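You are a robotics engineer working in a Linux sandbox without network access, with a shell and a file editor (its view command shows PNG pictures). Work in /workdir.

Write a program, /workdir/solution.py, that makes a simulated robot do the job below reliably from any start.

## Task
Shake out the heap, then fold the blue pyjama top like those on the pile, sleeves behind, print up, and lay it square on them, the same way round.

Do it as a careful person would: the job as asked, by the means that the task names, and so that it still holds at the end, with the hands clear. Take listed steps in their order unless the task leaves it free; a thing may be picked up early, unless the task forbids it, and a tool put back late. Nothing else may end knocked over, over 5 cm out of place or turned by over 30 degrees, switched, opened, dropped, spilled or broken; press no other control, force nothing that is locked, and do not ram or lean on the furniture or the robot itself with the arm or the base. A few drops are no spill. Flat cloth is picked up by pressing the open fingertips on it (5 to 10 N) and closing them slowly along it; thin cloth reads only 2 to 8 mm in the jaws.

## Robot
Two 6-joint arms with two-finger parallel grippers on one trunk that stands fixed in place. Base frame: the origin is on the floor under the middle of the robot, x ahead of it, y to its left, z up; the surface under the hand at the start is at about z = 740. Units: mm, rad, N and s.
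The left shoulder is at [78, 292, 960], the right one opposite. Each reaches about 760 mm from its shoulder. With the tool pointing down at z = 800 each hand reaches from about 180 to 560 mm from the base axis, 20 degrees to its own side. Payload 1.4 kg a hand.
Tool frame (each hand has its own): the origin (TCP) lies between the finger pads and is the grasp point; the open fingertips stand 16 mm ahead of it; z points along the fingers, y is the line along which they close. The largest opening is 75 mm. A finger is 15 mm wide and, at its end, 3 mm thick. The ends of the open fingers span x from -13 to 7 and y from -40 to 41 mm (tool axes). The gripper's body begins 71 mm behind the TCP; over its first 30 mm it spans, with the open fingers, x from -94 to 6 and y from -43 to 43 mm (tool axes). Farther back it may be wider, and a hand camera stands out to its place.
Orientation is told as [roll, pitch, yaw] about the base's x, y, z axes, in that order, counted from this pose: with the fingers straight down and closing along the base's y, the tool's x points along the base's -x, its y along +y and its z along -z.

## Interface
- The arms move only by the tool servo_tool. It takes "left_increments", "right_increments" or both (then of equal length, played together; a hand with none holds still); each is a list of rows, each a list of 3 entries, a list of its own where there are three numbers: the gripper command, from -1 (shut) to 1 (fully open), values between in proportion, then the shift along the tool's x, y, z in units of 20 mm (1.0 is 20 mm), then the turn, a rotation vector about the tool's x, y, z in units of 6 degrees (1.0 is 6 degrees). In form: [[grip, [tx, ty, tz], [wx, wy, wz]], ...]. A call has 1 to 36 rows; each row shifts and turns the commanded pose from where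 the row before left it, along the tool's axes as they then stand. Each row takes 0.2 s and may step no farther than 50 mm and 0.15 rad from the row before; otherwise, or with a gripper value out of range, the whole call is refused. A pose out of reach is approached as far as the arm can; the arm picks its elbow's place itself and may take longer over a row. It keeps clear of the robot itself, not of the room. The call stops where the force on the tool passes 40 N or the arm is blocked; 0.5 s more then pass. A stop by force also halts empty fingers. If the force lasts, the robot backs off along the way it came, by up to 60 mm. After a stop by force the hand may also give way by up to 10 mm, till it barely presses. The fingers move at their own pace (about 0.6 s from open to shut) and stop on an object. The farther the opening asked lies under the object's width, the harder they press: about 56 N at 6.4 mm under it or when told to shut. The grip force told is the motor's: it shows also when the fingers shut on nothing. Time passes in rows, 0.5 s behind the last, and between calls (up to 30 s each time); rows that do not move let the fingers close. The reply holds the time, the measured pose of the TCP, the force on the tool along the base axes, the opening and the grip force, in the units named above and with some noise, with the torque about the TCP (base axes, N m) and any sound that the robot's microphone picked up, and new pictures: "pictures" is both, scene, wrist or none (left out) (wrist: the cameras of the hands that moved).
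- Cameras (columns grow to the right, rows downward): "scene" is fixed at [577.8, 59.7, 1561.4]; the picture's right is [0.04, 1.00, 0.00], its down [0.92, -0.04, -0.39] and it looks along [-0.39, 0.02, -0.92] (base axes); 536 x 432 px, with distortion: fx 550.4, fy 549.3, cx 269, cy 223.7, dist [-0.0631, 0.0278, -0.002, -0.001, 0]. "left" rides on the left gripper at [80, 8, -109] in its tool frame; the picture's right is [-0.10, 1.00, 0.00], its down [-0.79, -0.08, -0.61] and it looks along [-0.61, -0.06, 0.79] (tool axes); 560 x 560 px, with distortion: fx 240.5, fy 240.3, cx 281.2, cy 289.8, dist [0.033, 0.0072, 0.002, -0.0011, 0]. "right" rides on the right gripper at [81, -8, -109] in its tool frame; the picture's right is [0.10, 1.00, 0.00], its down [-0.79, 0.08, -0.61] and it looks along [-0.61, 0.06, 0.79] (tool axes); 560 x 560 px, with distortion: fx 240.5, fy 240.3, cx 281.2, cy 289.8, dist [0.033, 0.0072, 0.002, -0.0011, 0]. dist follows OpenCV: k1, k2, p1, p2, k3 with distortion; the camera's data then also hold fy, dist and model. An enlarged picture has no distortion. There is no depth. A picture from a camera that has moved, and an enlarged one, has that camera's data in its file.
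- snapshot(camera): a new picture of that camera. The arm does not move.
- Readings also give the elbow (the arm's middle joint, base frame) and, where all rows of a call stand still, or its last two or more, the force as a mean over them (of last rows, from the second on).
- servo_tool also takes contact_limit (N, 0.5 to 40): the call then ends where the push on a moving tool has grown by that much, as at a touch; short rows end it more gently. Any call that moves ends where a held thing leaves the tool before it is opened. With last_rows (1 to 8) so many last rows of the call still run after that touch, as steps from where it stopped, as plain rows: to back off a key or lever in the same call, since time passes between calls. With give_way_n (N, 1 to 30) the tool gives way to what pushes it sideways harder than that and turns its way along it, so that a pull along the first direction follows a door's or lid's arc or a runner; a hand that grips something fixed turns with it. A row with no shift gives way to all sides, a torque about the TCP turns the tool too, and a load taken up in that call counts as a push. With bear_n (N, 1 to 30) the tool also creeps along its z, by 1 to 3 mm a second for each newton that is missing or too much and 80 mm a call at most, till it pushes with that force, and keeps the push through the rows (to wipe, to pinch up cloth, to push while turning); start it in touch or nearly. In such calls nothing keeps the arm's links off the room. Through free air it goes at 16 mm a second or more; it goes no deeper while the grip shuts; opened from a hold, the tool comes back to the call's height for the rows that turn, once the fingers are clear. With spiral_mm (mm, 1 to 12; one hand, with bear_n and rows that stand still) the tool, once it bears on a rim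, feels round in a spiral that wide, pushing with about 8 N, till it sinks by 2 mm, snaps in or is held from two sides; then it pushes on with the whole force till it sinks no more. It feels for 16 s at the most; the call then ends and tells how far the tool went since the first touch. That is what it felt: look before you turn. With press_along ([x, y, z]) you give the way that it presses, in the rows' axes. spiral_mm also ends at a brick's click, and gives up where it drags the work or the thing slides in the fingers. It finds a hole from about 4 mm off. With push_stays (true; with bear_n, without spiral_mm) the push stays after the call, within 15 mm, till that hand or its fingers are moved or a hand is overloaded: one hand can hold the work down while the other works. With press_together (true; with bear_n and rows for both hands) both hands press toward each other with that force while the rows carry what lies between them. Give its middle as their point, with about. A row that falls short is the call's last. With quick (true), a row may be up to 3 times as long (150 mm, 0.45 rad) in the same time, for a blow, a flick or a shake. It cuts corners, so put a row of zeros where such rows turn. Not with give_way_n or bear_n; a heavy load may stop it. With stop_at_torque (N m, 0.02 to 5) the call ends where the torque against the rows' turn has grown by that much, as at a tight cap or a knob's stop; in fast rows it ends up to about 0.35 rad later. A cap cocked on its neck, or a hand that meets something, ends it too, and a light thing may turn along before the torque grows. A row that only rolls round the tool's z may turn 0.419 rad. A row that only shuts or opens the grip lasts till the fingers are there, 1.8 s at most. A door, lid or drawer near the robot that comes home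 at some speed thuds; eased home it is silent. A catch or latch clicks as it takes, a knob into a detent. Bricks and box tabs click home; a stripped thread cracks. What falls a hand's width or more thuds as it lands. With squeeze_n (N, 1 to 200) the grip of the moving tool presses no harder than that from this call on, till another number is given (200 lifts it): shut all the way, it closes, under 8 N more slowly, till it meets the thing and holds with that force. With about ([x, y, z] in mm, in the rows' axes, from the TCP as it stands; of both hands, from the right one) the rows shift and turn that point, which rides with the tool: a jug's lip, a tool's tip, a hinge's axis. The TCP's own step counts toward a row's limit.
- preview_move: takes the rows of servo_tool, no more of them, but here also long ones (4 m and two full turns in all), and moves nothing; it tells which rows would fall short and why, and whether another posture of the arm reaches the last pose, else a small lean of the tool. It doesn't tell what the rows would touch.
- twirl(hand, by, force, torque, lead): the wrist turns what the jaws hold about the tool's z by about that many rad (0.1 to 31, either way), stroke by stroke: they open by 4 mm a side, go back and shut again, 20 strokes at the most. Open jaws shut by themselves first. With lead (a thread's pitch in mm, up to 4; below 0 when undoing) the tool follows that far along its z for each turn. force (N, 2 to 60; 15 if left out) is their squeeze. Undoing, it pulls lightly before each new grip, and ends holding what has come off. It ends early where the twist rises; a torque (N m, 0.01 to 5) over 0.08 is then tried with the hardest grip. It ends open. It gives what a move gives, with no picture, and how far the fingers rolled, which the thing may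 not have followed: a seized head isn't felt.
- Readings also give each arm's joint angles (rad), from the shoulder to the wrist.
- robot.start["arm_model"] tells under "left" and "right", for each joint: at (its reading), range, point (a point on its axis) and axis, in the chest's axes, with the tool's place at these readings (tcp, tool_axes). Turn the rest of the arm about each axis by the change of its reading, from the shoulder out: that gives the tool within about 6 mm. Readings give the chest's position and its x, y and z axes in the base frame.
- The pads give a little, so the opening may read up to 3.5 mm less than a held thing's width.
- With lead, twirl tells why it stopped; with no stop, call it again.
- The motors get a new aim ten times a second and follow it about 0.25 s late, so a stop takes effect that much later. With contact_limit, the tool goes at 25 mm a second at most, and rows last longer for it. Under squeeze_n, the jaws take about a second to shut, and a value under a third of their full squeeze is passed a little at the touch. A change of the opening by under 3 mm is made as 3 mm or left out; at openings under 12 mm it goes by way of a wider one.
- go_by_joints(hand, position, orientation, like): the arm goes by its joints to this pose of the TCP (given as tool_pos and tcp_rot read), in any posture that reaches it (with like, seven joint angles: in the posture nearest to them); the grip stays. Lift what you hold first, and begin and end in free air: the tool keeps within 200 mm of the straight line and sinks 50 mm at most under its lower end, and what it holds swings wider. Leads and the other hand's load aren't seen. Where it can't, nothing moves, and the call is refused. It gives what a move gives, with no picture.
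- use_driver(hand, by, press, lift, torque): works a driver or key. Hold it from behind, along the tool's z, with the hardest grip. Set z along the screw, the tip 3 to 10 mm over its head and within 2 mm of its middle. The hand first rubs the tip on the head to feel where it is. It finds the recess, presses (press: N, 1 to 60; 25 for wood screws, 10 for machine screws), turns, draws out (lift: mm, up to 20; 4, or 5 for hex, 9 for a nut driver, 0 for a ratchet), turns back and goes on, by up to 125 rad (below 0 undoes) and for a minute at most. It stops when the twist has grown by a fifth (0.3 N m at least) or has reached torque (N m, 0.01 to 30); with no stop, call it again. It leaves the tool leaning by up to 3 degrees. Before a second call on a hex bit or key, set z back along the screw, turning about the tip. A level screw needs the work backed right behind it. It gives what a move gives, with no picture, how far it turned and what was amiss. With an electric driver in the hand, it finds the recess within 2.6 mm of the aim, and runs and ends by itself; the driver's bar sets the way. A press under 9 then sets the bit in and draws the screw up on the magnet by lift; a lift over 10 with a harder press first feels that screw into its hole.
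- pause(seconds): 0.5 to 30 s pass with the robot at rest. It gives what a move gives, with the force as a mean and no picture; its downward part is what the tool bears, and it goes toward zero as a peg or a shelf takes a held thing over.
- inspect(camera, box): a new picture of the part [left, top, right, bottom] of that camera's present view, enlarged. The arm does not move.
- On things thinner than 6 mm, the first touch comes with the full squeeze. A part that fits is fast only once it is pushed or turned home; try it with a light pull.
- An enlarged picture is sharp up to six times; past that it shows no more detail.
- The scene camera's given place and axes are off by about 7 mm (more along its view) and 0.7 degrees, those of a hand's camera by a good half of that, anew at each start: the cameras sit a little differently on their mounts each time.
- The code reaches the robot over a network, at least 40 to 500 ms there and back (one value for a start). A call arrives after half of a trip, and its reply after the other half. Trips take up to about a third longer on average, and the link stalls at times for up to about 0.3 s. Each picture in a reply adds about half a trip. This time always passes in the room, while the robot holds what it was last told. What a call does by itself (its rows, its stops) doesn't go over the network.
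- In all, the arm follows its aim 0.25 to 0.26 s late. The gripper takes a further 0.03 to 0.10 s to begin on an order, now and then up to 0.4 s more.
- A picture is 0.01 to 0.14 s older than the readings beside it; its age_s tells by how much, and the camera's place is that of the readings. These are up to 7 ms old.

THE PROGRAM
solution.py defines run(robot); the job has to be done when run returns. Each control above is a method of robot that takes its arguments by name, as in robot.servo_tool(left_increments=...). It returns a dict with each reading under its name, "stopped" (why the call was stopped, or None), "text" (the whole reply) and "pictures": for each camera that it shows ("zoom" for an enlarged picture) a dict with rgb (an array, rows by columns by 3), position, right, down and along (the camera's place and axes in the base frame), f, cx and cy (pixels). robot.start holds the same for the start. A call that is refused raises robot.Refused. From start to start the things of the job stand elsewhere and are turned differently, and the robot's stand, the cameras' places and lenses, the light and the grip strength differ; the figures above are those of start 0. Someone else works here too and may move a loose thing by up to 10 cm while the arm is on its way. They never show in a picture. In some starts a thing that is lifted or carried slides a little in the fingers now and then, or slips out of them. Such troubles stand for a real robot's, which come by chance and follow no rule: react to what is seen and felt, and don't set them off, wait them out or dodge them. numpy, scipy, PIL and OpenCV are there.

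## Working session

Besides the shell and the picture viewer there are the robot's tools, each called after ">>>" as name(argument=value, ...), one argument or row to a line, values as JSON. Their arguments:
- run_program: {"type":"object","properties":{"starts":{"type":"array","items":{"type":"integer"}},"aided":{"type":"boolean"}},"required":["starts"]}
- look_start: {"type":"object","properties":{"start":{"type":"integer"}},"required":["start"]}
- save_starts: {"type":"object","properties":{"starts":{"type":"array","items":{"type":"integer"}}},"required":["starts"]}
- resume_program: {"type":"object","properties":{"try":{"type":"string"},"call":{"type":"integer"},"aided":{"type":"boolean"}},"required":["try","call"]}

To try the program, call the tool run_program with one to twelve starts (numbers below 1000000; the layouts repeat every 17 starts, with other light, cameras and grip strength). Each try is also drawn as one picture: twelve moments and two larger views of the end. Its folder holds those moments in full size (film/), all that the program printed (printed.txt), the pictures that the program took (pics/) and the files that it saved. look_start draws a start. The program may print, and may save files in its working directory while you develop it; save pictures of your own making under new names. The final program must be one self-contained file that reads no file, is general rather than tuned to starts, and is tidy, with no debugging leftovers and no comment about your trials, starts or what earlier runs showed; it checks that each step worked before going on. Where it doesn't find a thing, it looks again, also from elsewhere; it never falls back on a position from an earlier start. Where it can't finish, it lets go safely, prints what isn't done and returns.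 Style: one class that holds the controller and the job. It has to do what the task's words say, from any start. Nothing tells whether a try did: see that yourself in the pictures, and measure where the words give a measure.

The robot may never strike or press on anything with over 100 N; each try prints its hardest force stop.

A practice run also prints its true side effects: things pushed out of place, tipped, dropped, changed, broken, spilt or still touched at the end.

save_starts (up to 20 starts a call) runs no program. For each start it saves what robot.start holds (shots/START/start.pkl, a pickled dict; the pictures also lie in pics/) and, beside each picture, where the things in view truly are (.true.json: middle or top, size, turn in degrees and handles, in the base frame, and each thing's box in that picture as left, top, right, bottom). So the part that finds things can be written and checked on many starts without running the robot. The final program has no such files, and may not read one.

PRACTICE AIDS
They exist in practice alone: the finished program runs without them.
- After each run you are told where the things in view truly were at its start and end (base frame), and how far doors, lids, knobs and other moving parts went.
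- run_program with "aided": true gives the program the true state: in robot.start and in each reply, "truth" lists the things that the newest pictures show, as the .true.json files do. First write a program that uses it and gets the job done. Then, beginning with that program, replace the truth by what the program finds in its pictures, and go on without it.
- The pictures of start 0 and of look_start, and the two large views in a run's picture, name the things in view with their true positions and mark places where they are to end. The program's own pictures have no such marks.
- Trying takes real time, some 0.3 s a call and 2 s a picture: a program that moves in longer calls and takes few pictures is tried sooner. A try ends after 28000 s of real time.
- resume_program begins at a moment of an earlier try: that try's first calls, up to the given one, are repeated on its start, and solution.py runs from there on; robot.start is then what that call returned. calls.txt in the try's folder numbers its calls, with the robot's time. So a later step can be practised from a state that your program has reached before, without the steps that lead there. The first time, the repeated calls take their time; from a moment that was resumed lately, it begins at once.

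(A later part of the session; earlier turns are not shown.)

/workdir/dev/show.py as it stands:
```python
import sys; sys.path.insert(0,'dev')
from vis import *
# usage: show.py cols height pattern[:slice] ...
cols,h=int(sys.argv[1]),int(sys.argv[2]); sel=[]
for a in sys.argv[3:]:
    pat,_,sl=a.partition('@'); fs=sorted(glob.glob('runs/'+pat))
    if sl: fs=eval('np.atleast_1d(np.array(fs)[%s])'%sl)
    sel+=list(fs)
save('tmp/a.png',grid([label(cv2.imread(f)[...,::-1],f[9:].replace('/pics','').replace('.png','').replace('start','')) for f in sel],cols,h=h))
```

View /workdir/tmp/a.png

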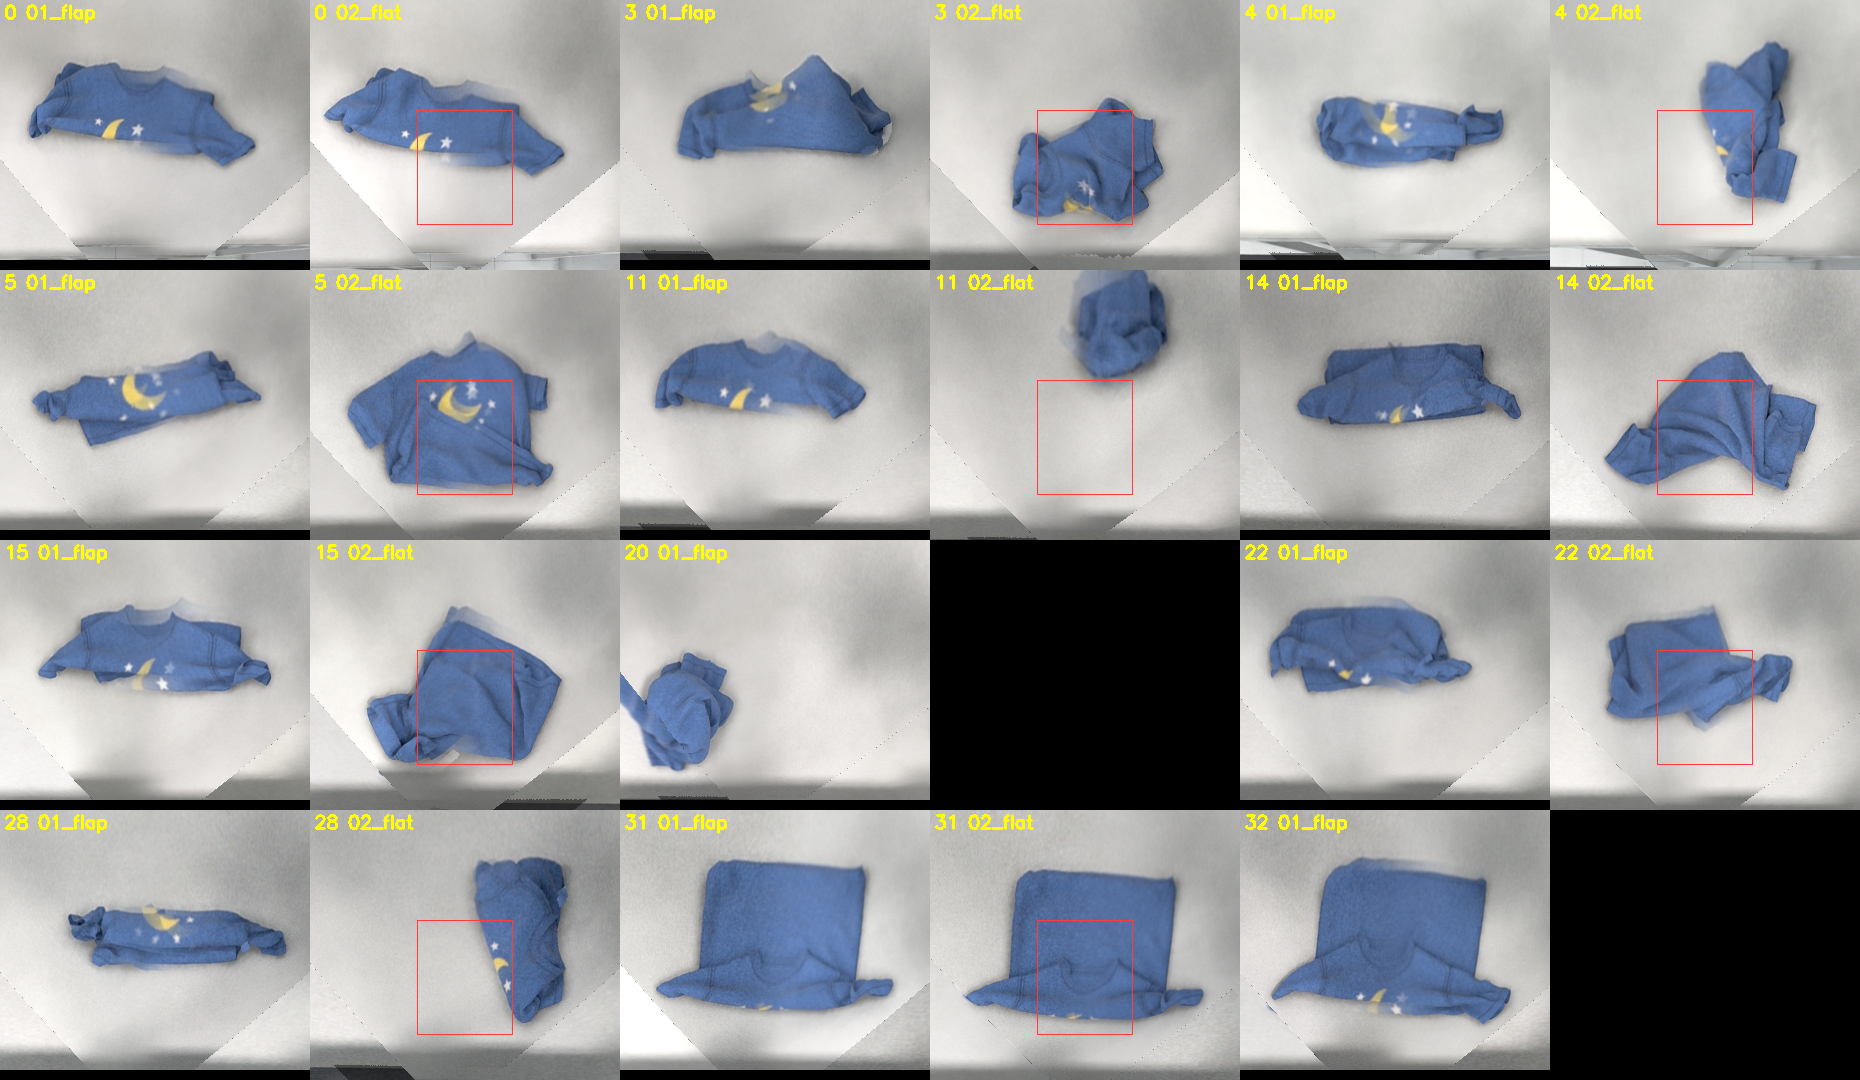

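```bash
cd /workdir; for k in 0 3 4 5 11 14 15 20 22 28 31 32; do echo == $k $(grep -h '^held\|^fold' runs/013_start$k/log.txt | sed -e "s/'//g; s/\[[-0-9. ]*\] //g; s/left/L/g; s/right/R/g" | tr '\n' ';'); grep -h 'out of reach\|stopped\|leant' runs/013_start$k/log.txt | sed -e 's/out of reach, approached as far as the arm can: //g; s/the commanded pose is now the measured one//g' | cut -c1-210 | head -2; done; sed -n 5,26p runs/013_start11/log.txt | cut -c1-200;  python3 dev/show.py 4 330 '013_start0/pics/*scene.png@1:3' '013_start11/pics/*scene.png@1:3' '013_start15/pics/*scene.png@1:3' '013_start5/pics/*scene.png@1:3'
```

```text
== 0 held [L, R];held [L];fold L True [];fold L False [L];fold R True [R];fold R False [R];fold R False [R];held [R];
t 50.8 real 270 ['left hand row 3 (row 3: the arm would meet the other arm; short by 18.0 mm and 0.052 rad)'] | l [ 418   48 1170] e[  90    2 -357] F[ 4 -3  0] g3.0 | r [ 418 -148 1170] e[  74   -2 -337] F[ 8 
t 53.9 real 291 ['left hand row 1 (row 1: the arm would meet the other arm; short by 15.0 mm and 0.052 rad)'] | l [303  48 767] e[211   4  64] F[ 3 -2 -1] g3.0 | r [ 303 -148  767] e[199  -1  97] F[-3 -2 -1] g0
== 3 held [L, R];held [L];fold L False [];fold L False [];fold R False [R];fold R False [];fold R False [R];held [R];
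t 16.6 real 21 ['right hand row 12 (row 12: the arm would meet the other arm; short by 8.0 mm and 0.017 rad)', 'the right forearm leant on something, up to 5 N'] | l [258 196 878] e[2 5 4] F[1 2 3] g39.9 | r [3
t 18.6 real 28 ['the left forearm leant on something, up to 6 N'] | l [274 186 782] e[ 6  3 -2] F[5 5 3] g39.9 | r [430  81 782] e[-18 -14   1] F[ -8 -11   0] g39.9
== 4 held [L, R];held [R];fold L False [];fold R False [R];fold R False [];fold R False [];held [R];
t 16.0 real 28 ['left hand row 11 (row 11: the arm would meet the other arm; short by 19.0 mm and 0.07 rad)', 'right hand row 11 (row 11: the arm would meet the other arm; short by 11.0 mm and 0.017 rad)'] | l 
t 21.1 real 61 ['right hand row 3 (row 3: the arm would meet the other arm; short by 20.0 mm and 0.0 rad)'] | l [425 142 852] e[ -2   4 -12] F[ 0  0 -3] g3.8 | r [499  -6 848] e[ 13  -9 -29] F[-1 -2 -2] g2.1
== 5 held [L, R];held [L, R];fold L True [L];fold L False [];fold R True [R];fold R False [];fold R False [R];held [];
t 63.5 real 333 ["left hand row 20 (row 20: the arm would meet the robot's body; short by 7.0 mm and 0.017 rad)", "right hand row 20 (row 20: the arm would meet the robot's body; short by 25.0 mm and 0.07 rad)"
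t 70.3 real 368 ["left hand row 1 (row 1: the arm would meet the robot's body; short by 29.0 mm and 0.0 rad)", "right hand row 1 (row 1: the arm would meet the robot's body; short by 28.0 mm and 0.0 rad)"] | l 
== 11 held [L, R];held [R];fold L False [];fold R False [];fold R False [];fold R False [R];held [R];
t 51.0 real 270 ['left hand row 4 (row 4: the arm would meet the other arm; short by 3.0 mm and 0.017 rad)'] | l [ 418   53 1170] e[  74    5 -305] F[ 4 -2  0] g0.0 | r [ 418 -153 1170] e[  64   -1 -305] F[6 2 
t 51.9 real 276 ['left hand row 1 (row 1: the arm would meet the other arm; short by 68.0 mm and 0.0 rad)'] | l [491  58 865] e[ 0 -1 -6] F[ 3 -2  0] g0.0 | r [ 482 -154  865] e[  1   1 -70] F[-2 -2  2] g2.4
== 14 held [L, R];held [L, R];fold L False [];fold L False [L];fold R False [];
t 118.0 real 478 ["right hand row 5 (row 5: the arm would meet the robot's body; short by 21.0 mm and 0.035 rad)"] | r [ 221 -140  799] e[53  5 17] F[ 3  2 -1] g30.0
t 118.8 real 479 ["right hand row 1 (row 1: the arm would meet the robot's body; short by 23.0 mm and 0.052 rad)"] | r [ 246 -124  780] e[ 28 -10  35] F[ 4  2 -2] g30.0
== 15 held [L, R];held [L, R];fold L False [L];fold L False [L];fold R False [R];fold R False [];fold R False [R];held [R];
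t 123.5 real 526 ['stopped in row 5 (right hand): the force on the tool passed its limit at 40 N (the readings are from after the stop); '] | r [ 253 -135  742] e[-1  5 17] F[0 0 1] g20.5
== 20 held [L, R];
t 15.2 real 22 ['right hand row 12 (row 12: the arm would meet the other arm; short by 8.0 mm and 0.017 rad)'] | l [273 204 878] e[-2 12  0] F[1 5 0] g49.9 | r [394  95 872] e[-11 -20  15] F[ -8 -12  -1] g49.9
t 17.0 real 29 ['the left forearm leant on something, up to 5 N'] | l [279 186 782] e[14 14  1] F[ 8 12 -3] g49.9 | r [434  78 782] e[-29 -24   3] F[-11 -14   5] g49.9
== 22 held [L, R];held [L, R];fold L False [L];fold L False [L];fold R False [R];fold R False [];fold R False [R];held [R];
t 56.2 real 300 ['left hand row 3 (row 3: the arm would meet the other arm; short by 11.0 mm and 0.0 rad)', 'the left forearm leant on something, up to 4 N'] | l [ 418   68 1170] e[ -3   1 -70] F[ 3 -5  3] g2.0
t 60.8 real 330 ['right hand row 16 (row 16: the arm would meet the other arm; short by 13.0 mm and 0.017 rad)'] | l [310  68 764] e[115   1  97] F[ 5 -5  0] g2.0 | r [ 310 -168  764] e[127   4 111] F[4 3 0] g3
== 28 held [L, R];held [R];fold L True [];fold L False [];fold R True [R];fold R False [];fold R False [R];held [R];
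== 31 held [L, R];held [];fold L False [L];fold L False [L];fold R False [R];fold R False [];fold R False [R];held [R];
t 69.2 real 267 ["right hand row 20 (row 20: the arm would meet the robot's body; short by 14.0 mm and 0.035 rad)"] | l [301  45 769] e[ 8 -3  7] F[1 0 4] g0.0 | r [ 301 -145  769] e[12  1 14] F[ 1 -1  3] g0.0
t 71.8 real 273 ["left hand row 1 (row 1: the arm would meet the robot's body; short by 30.0 mm and 0.0 rad)", "right hand row 1 (row 1: the arm would meet the robot's body; short by 28.0 mm and 0.0 rad)"] | l 
== 32 held [L, R];
t 43.3 real 196 ['left hand row 7 (row 7: the arm would meet the other arm; short by 25.0 mm and 0.07 rad)', 'right hand row 7 (row 7: the arm would meet the other arm; short by 21.0 mm and 0.052 rad)'] | l [43
t 44.2 real 197 ['left hand row 1 (row 1: the arm would meet the other arm; short by 24.0 mm and 0.035 rad)'] | l [433  48 786] e[-36   8 156] F[-1  0  0] g19.6 | r [ 433 -148  786] e[-29   3 131] F[0 0 2] g20.
t 15.2 real 18  | l [387 139 878] e[0 4 5] F[0 1 1] g40.0 | r [483   2 872] e[ 0 -2  7] F[5 3 3] g40.0
t 17.1 real 23  | l [400 125 782] e[5 2 6] F[0 0 2] g40.0 | r [520 -19 782] e[0 1 7] F[-2 -3  1] g40.0
t 23.6 real 94  | l [396 124 744] e[ 4 -2 18] F[-2  2 10] g3.7 | r [520 -20 744] e[ 6  5 16] F[-1 -1  3] g3.3
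held ['left', 'right']
t 24.8 real 107  | l [385 137 852] e[-6  3 -9] F[-3  1 -3] g3.7 | r [486   0 846] e[  1  -3 -11] F[-4 -4 -3] g3.3
t 27.5 real 133  | l [ 419  196 1107] e[ -1 -46  -4] F[ -2 -11  -2] g3.7 | r [ 419 -296 1107] e[ 5 43  0] F[-2 10 -6] g3.3
t 28.9 real 145  | l [ 419  196 1107] e[  2 -47   8] F[-7 -7 -6] g3.7 | r [ 419 -296 1107] e[ 5 42 10] F[-3 10 -4] g3.3
t 33.2 real 180  | l [443 194 772] e[  2 -45   3] F[ 4 -9 -1] g3.5 | r [ 443 -294  772] e[11 43  6] F[2 8 0] g3.3
t 34.3 real 191  | l [443 194 772] e[ 7 -6 -1] F[ 1 -1  1] g29.7 | r [ 443 -294  772] e[7 3 3] F[ 3  0 -1] g30.4
t 35.4 real 197  | l [426 199 840] e[ 2 -3  0] F[ 4 -1 -1] g29.7 | r [ 426 -299  840] e[-1  7 -7] F[ 3  1 -3] g30.4
t 38.1 real 200  | l [ 256  124 1110] e[ 2 -2 -4] F[ 0  1 -4] g29.7 | r [ 231 -190 1110] e[1 5 0] F[ 1  0 -1] g30.4
   T open 0.3 c [487.0, -2.0, 755.0] top 780.0 own [[460, 125, 741], [448, -130, 742], [463, -225, 750], [466, 190, 749]] neck [547.0, -4.0, 749.0]
t 41.5 real 202  | l [549  87 823] e[-4  1  5] F[-15   6  -1] g29.7 | r [ 520 -153  828] e[-2  2  7] F[-9 -3  0] g30.4
t 43.0 real 207  | l [554  59 781] e[-4  3  4] F[-6  3  1] g29.7 | r [ 520 -153  780] e[3 4 9] F[-2  0  1] g30.4
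t 49.5 real 259  | l [557  57 744] e[ 3  0 18] F[-7  4  4] g0.0 | r [ 518 -156  740] e[ 5  2 20] F[-2  0  6] g2.9
held ['right']
spin {'left': np.float64(-90.0), 'right': np.float64(90.0)}
t 51.0 real 270 ['left hand out of reach, approached as far as the arm can: row 4 (row 4: the arm would meet the other arm; short by 3.0 mm and 0.017 rad)'] | l [ 418   53 1170] e[  74    5 -305] F[ 4
t 51.9 real 276 ['left hand out of reach, approached as far as the arm can: row 1 (row 1: the arm would meet the other arm; short by 68.0 mm and 0.0 rad)'] | l [491  58 865] e[ 0 -1 -6] F[ 3 -2  0] g0
t 55.6 real 298 ['left hand out of reach, approached as far as the arm can: row 14 (row 14: the arm would meet the other arm; short by 22.0 mm and 0.07 rad)', 'right hand out of reach, approached as f
t 56.8 real 306  | l [ 597   56 1051] e[0 0 0] F[0 0 1] g25.1 | r [ 597 -152 1032] e[0 0 0] F[4 2 2] g24.9
t 57.7 real 311  | l [ 572   56 1067] e[  2  -5 -20] F[10 -7  3] g25.1 | r [ 573 -152 1051] e[4 1 5] F[8 3 1] g24.9
```

View /workdir/tmp/a.png

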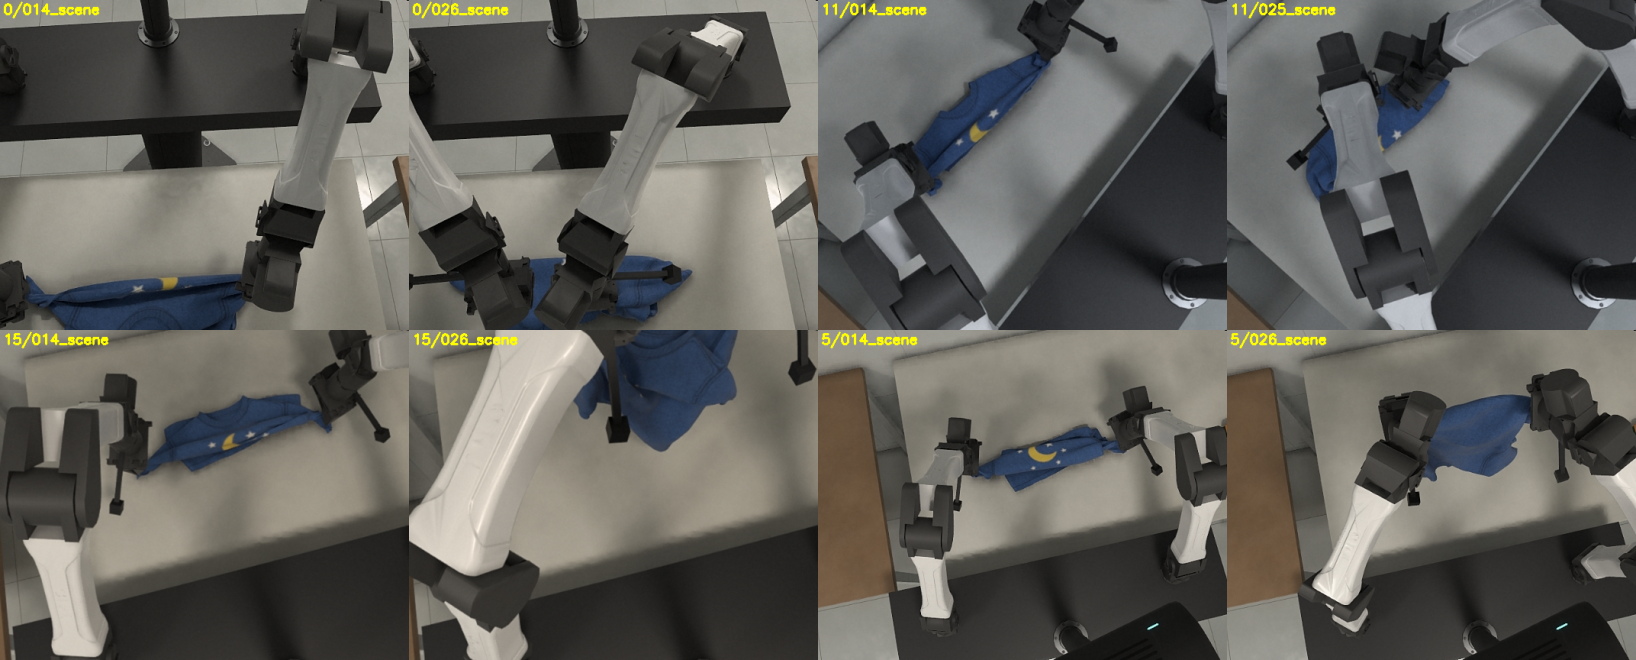

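```bash
cd /workdir; ls; ls dev; cat dev/mk.sh; cat dev/a_geom.py dev/b_arm.py
```

```text
dev
log.txt
pics
runs
shots
solution.py
start0
tmp
a_geom.py
b_arm.py
base.py
c_eye.py
d_map.py
e_hand.py
exp1.py
exp2.py
exp_probe.py
exp_survey.py
fake.py
fitcal.py
fitcal2.py
fitcal3.py
kin.py
manh.py
mk.sh
off.py
sfm.py
show.py
stage.py
vis.py
z_dev.py
#!/bin/bash
cd /workdir; cat dev/[a-y]_*.py dev/z_dev.py dev/$1.py > solution.py; python3 -m pyflakes solution.py 2>/dev/null; python3 -c "import ast;ast.parse(open('solution.py').read())"
"""Shakes out a crumpled pyjama top, folds it and lays it on the pile of folded ones.

Units are mm, degrees and N, in the robot's base frame. A pose is (position, rotation matrix) of a
hand's TCP. On the garment, s runs from the collar to the hem and t across it from its middle.
"""
import cv2
import numpy as np
from scipy import ndimage
from scipy.optimize import least_squares
from scipy.spatial.transform import Rotation

HANDS = ("left", "right")
TABLE_Z = 740.0
UP = np.array([0.0, 0.0, 1.0])
FINGERS_DOWN = np.diag([-1.0, 1.0, -1.0])
FINGERTIPS = np.array([-3.0, 0.0, 16.0])
WRIST_TO_TCP = np.array([44.0, 0.0, 166.3])
ARM_BASE = {"left": np.array([60.0, 300.0, 960.0]), "right": np.array([60.0, -300.0, 960.0])}
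SHOULDER, UPPER_ARM, FOREARM, FOREARM_BEND, WRIST = 20.0, 264.0, 252.24, 0.24018, 73.9
JOINT_MIN = np.array([-2.58, -1.535, 0.6, -1.535, 0.035, -2.059])
JOINT_MAX = np.array([2.58, 2.059, 3.054, 1.535, 3.106, 2.059])
MAX_TOUCH_TILT = 45


def turn(axis, degrees):
    """Rotation matrix about the x (0), y (1) or z (2) axis."""
    c, s = np.cos(np.radians(degrees)), np.sin(np.radians(degrees))
    i, j = (axis + 1) % 3, (axis + 2) % 3
    matrix = np.eye(3)
    matrix[i, i], matrix[i, j], matrix[j, i], matrix[j, j] = c, -s, s, c
    return matrix


def from_rotvec(vector):
    return Rotation.from_rotvec(vector).as_matrix()


def to_rotvec(matrix):
    return Rotation.from_matrix(matrix).as_rotvec()


def unit(degrees):
    return np.array([np.cos(np.radians(degrees)), np.sin(np.radians(degrees))])


def bearing(vector):
    return float(np.degrees(np.arctan2(vector[1], vector[0])))


def wrap(degrees, period=360.0):
    return (degrees + period / 2) % period - period / 2


def at_height(xy, z):
    return np.array([xy[0], xy[1], z], float)


def attitude(heading, tilt, spin=0.0):
    """Fingers that lean by tilt toward the heading; at no spin they close across the heading."""
    return turn(2, heading) @ turn(1, -tilt) @ turn(2, spin) @ FINGERS_DOWN


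def joints_for(hand, pose):
    """Joint angles (rad) that give a pose, or None if the arm is too short."""
    position, rotation = pose[:2]
    wrist = position - rotation @ WRIST_TO_TCP - ARM_BASE[hand]
    pan = np.arctan2(wrist[1], wrist[0])
    into_plane = turn(2, -np.degrees(pan))
    fingers, wrist = into_plane @ rotation[:, 2], into_plane @ wrist
    side, pitch = np.arcsin(np.clip(fingers[1], -1, 1)), np.arctan2(fingers[0], -fingers[2])
    u, v = wrist[0] - SHOULDER - WRIST * np.sin(pitch), wrist[2] + WRIST * np.cos(pitch)
    span = np.hypot(u, v)
    cosine = (UPPER_ARM ** 2 + span ** 2 - FOREARM ** 2) / (2 * UPPER_ARM * span)
    if abs(cosine) > 1:
        return None
    upper = np.arctan2(v, u) + np.arccos(cosine)
    fore = np.arctan2(v - UPPER_ARM * np.sin(upper), u - UPPER_ARM * np.cos(upper)) - FOREARM_BEND
    roll = (turn(1, -np.degrees(pitch)) @ turn(0, np.degrees(side))).T @ into_plane @ rotation @ FINGERS_DOWN
    return np.array([pan, np.pi / 2 - upper, upper - fore, np.pi / 2 + fore - pitch, np.pi / 2 + side,
                     np.arctan2(roll[1, 0], roll[0, 0])])


def pose_for(hand, joints):
    upper = np.pi / 2 - joints[1]
    fore = upper - joints[2] + FOREARM_BEND
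    pitch = np.pi - joints[1] - joints[2] - joints[3]
    wrist = np.array([SHOULDER + UPPER_ARM * np.cos(upper) + FOREARM * np.cos(fore) + WRIST * np.sin(pitch), 0.0,
                      UPPER_ARM * np.sin(upper) + FOREARM * np.sin(fore) - WRIST * np.cos(pitch)])
    pan = turn(2, np.degrees(joints[0]))
    rotation = (pan @ turn(1, -np.degrees(pitch)) @ turn(0, np.degrees(joints[4]) - 90)
                @ turn(2, np.degrees(joints[5])) @ FINGERS_DOWN)
    return ARM_BASE[hand] + pan @ wrist + rotation @ WRIST_TO_TCP, rotation


def radial_pose(hand, radius, azimuth, z, tilt, spin=0.0):
    return at_height(ARM_BASE[hand][:2] + radius * unit(azimuth), z), attitude(azimuth, tilt, spin)


class Unfinished(Exception):
    """The job cannot go on; the message tells why."""


class Frame:
    """Plane coordinates (s, t) with their origin and the heading of s in the base frame, and a grid on them."""

    def __init__(self, origin, heading, s_range=(-400, 400), t_range=(-400, 400), cell=2.0):
        self.origin, self.heading, self.cell = np.array(origin[:2], float), heading, cell
        self.s, self.t = np.arange(*s_range, cell), np.arange(*t_range, cell)
        self.shape = len(self.s), len(self.t)

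    def xy(self, s, t):
        return self.origin + np.multiply.outer(s, unit(self.heading)) + np.multiply.outer(t, unit(self.heading + 90))

    def st(self, xy):
        return (np.asarray(xy)[..., :2] - self.origin) @ np.array([unit(self.heading), unit(self.heading + 90)]).T

    def points(self, z):
        return np.dstack([self.xy(*np.meshgrid(self.s, self.t, indexing="ij")), np.full(self.shape, z)])

    def cells(self, mask):
        """The (s, t) of a mask's cells."""
        return np.c_[self.s[rows], self.t[columns]]


class TopFolder:
    """The controller of both arms and their cameras, and the folding job."""

    def __init__(self, robot):
        self.robot = robot
        self.reply = robot.start
        self.wrist_error = {hand: np.zeros(6) for hand in HANDS}
        self.mount_error = {hand: np.zeros(3) for hand in HANDS}
        self.opening = {hand: float(self.reply[hand + "_finger_gap"]) for hand in HANDS}
        self.sent = {hand: self.read_pose(hand) for hand in HANDS}
        self.white = {}
        self.room_yaw = None
        self.table = None

    # ------------------------------------------------------------------ arms

    def read_pose(self, hand):
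        rotation = Rotation.from_euler("xyz", self.reply[hand + "_tcp_rot"]).as_matrix() @ FINGERS_DOWN
        return np.array(self.reply[hand + "_tool_pos"], float), rotation

    def shifted(self, hand, pose, sign):
        """Turns a pose as read into the true one (sign 1), or a true one into its reading (sign -1)."""
        joints = joints_for(hand, pose)
        if joints is None:
            return pose[:2]
        return pose_for(hand, joints + sign * self.wrist_error[hand])

    def pose(self, hand):
        return self.shifted(hand, self.read_pose(hand), 1)

    def aim(self, hand):
        return self.shifted(hand, self.sent[hand], 1)

    def slack(self, hand, pose):
        """How far (rad) the tightest joint is from its end at a pose; negative if it is out of reach."""
        joints = joints_for(hand, pose)
        if joints is None:
            return -1.0
        joints = joints - self.wrist_error[hand]
        return float(min((joints - JOINT_MIN).min(), (JOINT_MAX - joints).min()))

    def play(self, paths, **options):
        """Plays lists of (position, rotation, opening), one entry a row; tells whether all of it was done."""
        count = len(next(iter(paths.values())))
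        if count > 36:
            return (self.play({hand: path[:count // 2] for hand, path in paths.items()}, **options)
                    and self.play({hand: path[count // 2:] for hand, path in paths.items()}, **options))
        ends, rows = {}, {}
        for hand, path in paths.items():
            position, rotation = self.sent[hand]
            rows[hand + "_increments"] = steps = []
            for entry in path:
                next_position, next_rotation = self.shifted(hand, entry, -1)
                steps.append([float(np.clip(entry[2] / 37.5 - 1, -1, 1)),
                              (rotation.T @ (next_position - position) / 20).tolist(),
                              (to_rotvec(rotation.T @ next_rotation) / np.radians(6)).tolist()])
                position, rotation = next_position, next_rotation
            ends[hand] = position, rotation
        self.reply = self.robot.servo_tool(**rows, **options)
        done = not self.reply["stopped"] and "out of reach" not in self.reply["text"]
        for hand, path in paths.items():
            self.sent[hand] = ends[hand] if done else self.read_pose(hand)
            self.opening[hand] = path[-1][2]
        return done

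    def between(self, hand, start, end, count, by_joints):
        shares = np.arange(1, count + 1) / count
        if by_joints:
            first, last = joints_for(hand, start), joints_for(hand, end)
            if first is not None and last is not None:
                return [pose_for(hand, first + (last - first) * share) for share in shares]
        twist = to_rotvec(start[1].T @ end[1])
        return [self.eased(hand, (start[0] + (end[0] - start[0]) * share, start[1] @ from_rotvec(twist * share)), 0.0)
                for share in shares]

    def rows_through(self, ways, step, by_joints=False, max_turn=0.135):
        """Cuts equally long lists of poses into rows that the hands can play together."""
        paths = {hand: [] for hand in ways}
        here = {hand: self.aim(hand) for hand in ways}
        for index in range(len(next(iter(ways.values())))):
            count = 1
            while True:
                legs = {hand: self.between(hand, here[hand], ways[hand][index], count, by_joints) for hand in ways}
                need = max(max(np.linalg.norm(b[0] - a[0]) / step, np.linalg.norm(to_rotvec(a[1].T @ b[1])) / max_turn)
                           for hand, leg in legs.items() for a, b in zip([here[hand]] + leg, leg))
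                if need <= 1:
                    break
                if count > 100:
                    raise Unfinished("there is no smooth way to a pose")
                count = max(count + 1, int(count * need))
            for hand, leg in legs.items():
                paths[hand] += [pose + (self.opening[hand],) for pose in leg]
                here[hand] = leg[-1]
        return paths

    def move(self, ways, step=45.0, by_joints=False, settle=0, **options):
        """Moves hands through poses ({hand: pose or list of poses}), then rests for some rows."""
        ways = {hand: [self.eased(hand, pose, 0.04) for pose in (way if isinstance(way, list) else [way])]
                for hand, way in ways.items()}
        paths = self.rows_through(ways, step, by_joints, 0.4 if options.get("quick") else 0.135)
        return self.play({hand: path + path[-1:] * settle for hand, path in paths.items()}, **options)

    def jaws(self, hands, opening):
        return self.play({hand: [self.aim(hand) + (opening,)] for hand in hands})

    def holds(self, hand):
        return self.reply[hand + "_finger_gap"] > 0.7
```

```bash
cd /workdir; cat dev/c_eye.py dev/d_map.py dev/e_hand.py
```

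```text
    # --------------------------------------------------------------- cameras

    def view_of(self, camera, picture):
        """A picture with its lens and, for a hand's camera, the joints and the camera's seat on the tool."""
        left, _, right = np.linalg.svd(np.array([picture["right"], picture["down"], picture["along"]], float).T)
        view = dict(camera=camera, rgb=self.balanced(camera, picture["rgb"]), position=np.array(picture["position"], float),
                    rotation=left @ right, dist=np.array(picture.get("dist", np.zeros(5)), float),
                    lens=np.array([[picture["f"], 0, picture["cx"]],
                                   [0, picture.get("fy", picture["f"]), picture["cy"]], [0, 0, 1]], float))
        if camera in HANDS:
            position, rotation = self.read_pose(camera)
            view["joints"] = joints_for(camera, (position, rotation))
            view["seat"] = rotation.T @ (view["position"] - position), rotation.T @ view["rotation"]
        view["lines"] = self.find_lines(view)
        return view

    def balanced(self, camera, rgb):
        """The picture with the pale surroundings of that camera's first picture as grey of value 1."""
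        rgb = rgb.astype(np.float32)
        if camera not in self.white:
            value = rgb.mean(axis=2)
            self.white[camera] = np.median(rgb[value > np.percentile(value, 75)], axis=0)
        return rgb / self.white[camera]

    @staticmethod
    def rays(view, pixels):
        """Unit rays through pixels, in the camera's axes."""
        flat = cv2.undistortPoints(np.asarray(pixels, float).reshape(-1, 1, 2), view["lens"], view["dist"])
        rays = np.c_[flat.reshape(-1, 2), np.ones(len(flat))]
        return rays / np.linalg.norm(rays, axis=1)[:, None]

    @staticmethod
    def project(view, points):
        """Pixels at which points appear; far outside the picture for points that the lens doesn't cover."""
        local = (points - view["position"]) @ view["rotation"]
        depth = np.maximum(local[..., 2], 1e-3)
        x, y = local[..., 0] / depth, local[..., 1] / depth
        covered = x * x + y * y < 3.5
        x, y = np.where(covered, x, 2.0), np.where(covered, y, 2.0)
        k1, k2, p1, p2, k3 = view["dist"]
        r2 = x * x + y * y
        gain = 1 + r2 * (k1 + r2 * (k2 + r2 * k3))
        u = view["lens"][0, 0] * (x * gain + 2 * p1 * x * y + p2 * (r2 + 2 * x * x)) + view["lens"][0, 2]
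        v = view["lens"][1, 1] * (y * gain + p1 * (r2 + 2 * y * y) + 2 * p2 * x * y) + view["lens"][1, 2]
        return np.where(covered, u, -99).astype(np.float32), np.where(covered, v, -99).astype(np.float32)

    def find_lines(self, view):
        """Straight edges of the room: the rays to their two ends and their lengths in pixels."""
        rgb = cv2.GaussianBlur(view["rgb"], (0, 0), 0.8)
        grey = rgb.mean(axis=2)
        white = np.percentile(grey, 99)
        stretched = np.clip((grey / white - 0.25) * 340, 0, 255).astype(np.uint8)
        found = cv2.createLineSegmentDetector(0, 0.8, 0.6, 0.6).detect(stretched)[0]
        ends = np.zeros((0, 2, 2)) if found is None else found.reshape(-1, 2, 2)
        other = (rgb.max(axis=2) < 0.3 * white) | (rgb[..., 2] > 1.3 * rgb[..., 0])
        other = cv2.dilate(other.astype(np.uint8), np.ones((9, 9)))
        along = ends[:, :1] + (ends[:, 1:] - ends[:, :1]) * np.linspace(0, 1, 7)[:, None]
        on_other = ndimage.map_coordinates(other, [along[..., 1], along[..., 0]], order=0, mode="nearest")
        length = np.linalg.norm(ends[:, 0] - ends[:, 1], axis=1)
        keep = (length > 18) & (on_other.mean(axis=1) < 0.5)
        if not keep.any():
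            return np.zeros((0, 3)), np.zeros((0, 3)), np.zeros(0)
        return self.rays(view, ends[keep, 0]), self.rays(view, ends[keep, 1]), length[keep]

    @staticmethod
    def line_planes(view):
        """Normals of the planes through the camera and each line, and how far (rad) each may be off."""
        first, second, length = view["lines"]
        normals = np.cross(first, second)
        return normals / np.linalg.norm(normals, axis=1)[:, None], 0.002 + 0.35 / length

    def line_score(self, view, rotations, blur):
        """How well the lines run along the room's axes under each camera-to-room rotation."""
        normals, error = self.line_planes(view)
        off = np.abs(np.einsum("mij,nj->mni", rotations, normals)).min(axis=2)
        return (np.sqrt(view["lines"][2]) * np.exp(-0.5 * (off / np.hypot(error, blur)) ** 2)).sum(axis=1)

    def align(self, view, guess, leeway, blurs):
        """Refines a camera-to-room rotation on the lines; gives it with its information matrix."""
        normals, error = self.line_planes(view)
        rotation = guess
        for blur in blurs:
            turned = normals @ rotation.T
            axis = np.abs(turned).argmin(axis=1)
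            off, spread = turned[np.arange(len(turned)), axis], np.hypot(error, blur)
            weight = 1 / spread ** 2 / (1 + (off / spread / 2) ** 2) ** 2
            slope = np.cross(turned, np.eye(3)[axis])
            information = slope.T @ (slope * weight[:, None]) + np.eye(3) / leeway ** 2
            pull = slope.T @ (weight * off) + to_rotvec(rotation @ guess.T) / leeway ** 2
            rotation = from_rotvec(-np.linalg.solve(information, pull)) @ rotation
        return rotation, information

    def camera_pose(self, view, wrist_error, mount_error):
        position, rotation = pose_for(view["camera"], view["joints"] + wrist_error)
        return position + rotation @ view["seat"][0], rotation @ from_rotvec(mount_error) @ view["seat"][1]

    def calibrate(self, views):
        """Finds the room's yaw and the offsets of the wrist joints from the room's straight lines."""
        views = [view for view in views if view["camera"] in HANDS and len(view["lines"][2]) > 10]
        span = np.radians(np.arange(-7.5, 7.6, 1.5))
        leans = from_rotvec(np.stack(np.meshgrid(span, span, [0.0]), -1).reshape(-1, 3))
        yaws = np.arange(-45, 45, 1.5)
        tries = np.array([turn(2, -yaw) for yaw in yaws])[:, None] @ leans
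        scores = [self.line_score(view, tries.reshape(-1, 3, 3) @ view["rotation"], 0.012).reshape(len(yaws), -1)
                  for view in views]
        yaw = yaws[np.argmax(ndimage.gaussian_filter1d(sum(score.max(axis=1) for score in scores), 1, mode="wrap"))]
        tries = (np.array([turn(2, -yaw - step) for step in np.arange(-6, 6.1, 1.5)])[:, None] @ leans).reshape(-1, 3, 3)
        measured = []
        for view in views:
            guesses = tries @ view["rotation"]
            best = np.argsort(-self.line_score(view, guesses, 0.012))[:6]
            fits = [self.align(view, guess, 0.07, (0.02, 0.012, 0.008, 0.004, 0.002, 0, 0)) for guess in guesses[best]]
            rotation, information = max(fits, key=lambda fit: self.line_score(view, fit[0][None], 0.002)[0])
            spread = np.linalg.inv(information) + np.eye(3) * np.radians(0.25) ** 2
            measured.append((view, rotation, np.linalg.cholesky(np.linalg.inv(spread)).T))

        def unpack(values, hand):
            own = values[1 + 6 * HANDS.index(hand):][:6]
            return np.r_[0, 0, 0, own[:3]], own[3:]

        def misfit(values):
            parts = [values[1:] / np.radians([3, 3, 3, 0.4, 0.4, 0.4] * 2)]
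            for view, rotation, weight in measured:
                modelled = turn(2, -values[0]) @ self.camera_pose(view, *unpack(values, view["camera"]))[1]
                off = weight @ to_rotvec(rotation @ modelled.T)
                parts.append(off / (1 + off @ off / 9) ** 0.4)
            return np.concatenate(parts)

        fit = least_squares(misfit, np.r_[yaw, np.zeros(12)], x_scale=np.r_[1, np.full(12, 0.02)])
        self.room_yaw = fit.x[0]
        for hand in HANDS:
            self.wrist_error[hand], self.mount_error[hand] = unpack(fit.x, hand)
        self.fit_left = fit.fun[12:].reshape(-1, 3)

    def locate(self, view):
        """Gives a view its true place and axes."""
        to_room = turn(2, -self.room_yaw)
        if view["camera"] in HANDS:
            hand = view["camera"]
            _, rotation = self.camera_pose(view, self.wrist_error[hand], self.mount_error[hand])
            refined = to_room.T @ self.align(view, to_room @ rotation, 0.007, (0.015, 0.008, 0.004, 0.002, 0))[0]
            sag = to_rotvec(refined @ rotation.T)[:2] @ unit(np.degrees(view["joints"][0]) + 90)
            wrist_error = self.wrist_error[hand] + [0, 0, 0, sag, 0, 0]
            view["position"] = self.camera_pose(view, wrist_error, self.mount_error[hand])[0]
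            view["rotation"] = refined
        return view

    def picture(self, camera, box=None):
        if box is None:
            self.reply = self.robot.snapshot(camera=camera)
        else:
            self.reply = self.robot.inspect(camera=camera, box=list(box))
        return self.view_of(camera, next(iter(self.reply["pictures"].values())))

    @staticmethod
    def colours(view):
        """Masks of a picture: the blue top with its print, other coloured things, the robot's dark parts."""
        red, green, blue = cv2.GaussianBlur(view["rgb"], (0, 0), 0.7).transpose(2, 0, 1)
        top = (blue > 1.45 * red + 0.015) & (blue > 1.15 * green)
        top = ndimage.binary_fill_holes(cv2.morphologyEx(top.astype(np.uint8), cv2.MORPH_CLOSE, np.ones((3, 3))))
        brightest, dullest = np.maximum(np.maximum(red, green), blue), np.minimum(np.minimum(red, green), blue)
        other = ~top & (brightest > 1.5 * dullest + 0.03)
        dark = cv2.morphologyEx((~top & ~other & (brightest < 0.4)).astype(np.uint8), cv2.MORPH_OPEN, np.ones((4, 4)))
        return top, other, cv2.dilate(dark, np.ones((7, 7))) > 0

    def silhouette(self, views, grid, z):
        """The cells of a grid at height z that are blue in every view that shows them."""
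        blue, bare = np.zeros(grid.shape, bool), np.zeros(grid.shape, bool)
        for view in views:
            top, _, dark = self.colours(view)
            u, v = self.project(view, grid.points(z))
            seen = cv2.remap((~dark).astype(np.uint8), u, v, cv2.INTER_NEAREST) > 0
            is_top = cv2.remap(top.astype(np.float32), u, v, cv2.INTER_LINEAR, borderMode=cv2.BORDER_REPLICATE) > 0.5
            blue |= seen & is_top
            bare |= seen & ~is_top
        labels, count = ndimage.label(ndimage.binary_opening(blue & ~bare))
        if count == 0:
            return np.zeros(grid.shape, bool)
        return ndimage.binary_fill_holes(labels == 1 + np.argmax(np.bincount(labels.ravel())[1:]))

    def look(self, centre, hands=HANDS):
        """Moves hands to where their cameras overlook a place, and gives their located views."""
        poses = {}
        for hand in hands:
            offset = centre - ARM_BASE[hand][:2]
            radius = np.clip(np.linalg.norm(offset) - 260, 200, 420)
            poses[hand] = self.carrying(hand, radial_pose(hand, radius, bearing(offset), 1110, 0)[0], bearing(offset), 27)
        self.move(poses, by_joints=True, settle=1, pictures="wrist")
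        return [self.locate(self.view_of(hand, self.reply["pictures"][hand])) for hand in hands]

    # ---------------------------------------------------------------- grasps

    def azimuth(self, hand, point):
        return bearing(np.asarray(point)[:2] - ARM_BASE[hand][:2])

    def eased(self, hand, pose, slack=0.07):
        """The pose, leant outward and turned toward the arm's own plane as far as the joints need."""
        if self.slack(hand, pose) > slack:
            return pose
        outward = self.azimuth(hand, pose[0])
        untwist = wrap(outward - bearing(pose[1][:, 1]) + 90)
        options = sorted((abs(lean) + 1.5 * abs(share * untwist), lean, share * untwist)
                         for lean in range(-30, 91, 2) for share in (0, 0.1, 0.2, 0.4, 0.7))
        for _, lean, twist in options:
            option = pose[0], turn(2, outward) @ turn(1, -lean) @ turn(2, twist - outward) @ pose[1]
            if self.slack(hand, option) > slack:
                return option
        raise Unfinished("a place is out of the %s arm's reach" % hand)

    def carrying(self, hand, position, heading, tilt=0.0, spin=0.0):
        return self.eased(hand, (np.array(position, float), attitude(heading, tilt, spin)))

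    @staticmethod
    def on_tips(point, rotation):
        """The pose whose lowest fingertip edge is at a point."""
        position = np.array(point, float) - rotation @ FINGERTIPS
        return position + UP * 9 * abs(rotation[2, 0]), rotation

    @staticmethod
    def backed(pose, distance):
        return pose[0] - distance * pose[1][:, 2], pose[1]

    def touching(self, hand, point, closing=None, leeway=0.0, tilt=0.0):
        """A pose with both fingertips level at a point, closing along a bearing within some leeway."""
        outward = self.azimuth(hand, point)
        if closing is None:
            headings = [(0.0, outward)]
        else:
            headings = [(abs(off), outward + wrap(closing + side + off - outward))
                        for side in (90, -90) for off in np.arange(-leeway, leeway + 1, 10)]
        options = [(0.6 * off + abs(lean - tilt) + 0.05 * abs(heading - outward), heading, lean)
                   for off, heading in headings for lean in range(0, MAX_TOUCH_TILT + 1, 3)]
        for _, heading, lean in sorted(options):
            pose = self.on_tips(point, attitude(heading, lean))
            if min(self.slack(hand, (pose[0] + UP * rise, pose[1])) for rise in (-15, 30)) > 0.07:
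                return pose
        return None

    def arrive(self, ways, **options):
        """Moves, then takes up what the soft joints fell short by; gives each hand's lasting offset."""
        self.move(ways, settle=2, **options)
        return {hand: self.aim(hand)[0] - self.pose(hand)[0] for hand in ways}

    def pinch(self, grasps, opening=40.0, hover=70.0, depth=12.0):
        """Presses the open fingertips on cloth at poses and closes them along it; tells which hands hold."""
        for hand in grasps:
            self.opening[hand] = opening
        self.move({hand: self.backed(pose, hover) for hand, pose in grasps.items()}, by_joints=True)
        lag = self.arrive({hand: (pose[0] + UP * 22, pose[1]) for hand, pose in grasps.items()}, step=30)
        paths = {}
        for hand, (position, rotation) in grasps.items():
            aim = position + 0.7 * np.clip(lag[hand], -12, 12)
            paths[hand] = [(aim - UP * sink, rotation, opening) for sink in (-4, 0.5 * depth, depth, depth)]
            paths[hand].append((aim - UP * depth, rotation, 0.0))
        self.play(paths)
        return [hand for hand in grasps if self.holds(hand)]

    def let_go(self, hands, opening=30.0, rise=70.0):
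        self.jaws(hands, opening)
        self.move({hand: self.backed(self.aim(hand), rise) for hand in hands})

    def shake(self, hands, stroke, times):
        aims = {hand: self.aim(hand) for hand in hands}
        self.play({hand: [(position + share * stroke, rotation, 0.0) for share in [1, 0] * times]
                   for hand, (position, rotation) in aims.items()}, quick=True)

    def pair(self, frame, stations, toe_in=0.0, spin=0.0):
        """Poses of both hands side by side, for stations (s, fingertip height, distance apart, tilt) in a frame."""
        ways = {hand: [] for hand in HANDS}
        for s, height, width, tilt in stations:
            for hand, side in zip(HANDS, (1, -1)):
                point = at_height(frame.xy(s, side * width / 2), TABLE_Z + height)
                heading, own_spin = frame.heading - side * toe_in, spin if np.isscalar(spin) else spin[hand]
                rotation = self.carrying(hand, point + UP * 12, heading, tilt, own_spin)[1]
                ways[hand].append(self.on_tips(point, rotation))
        return ways
```

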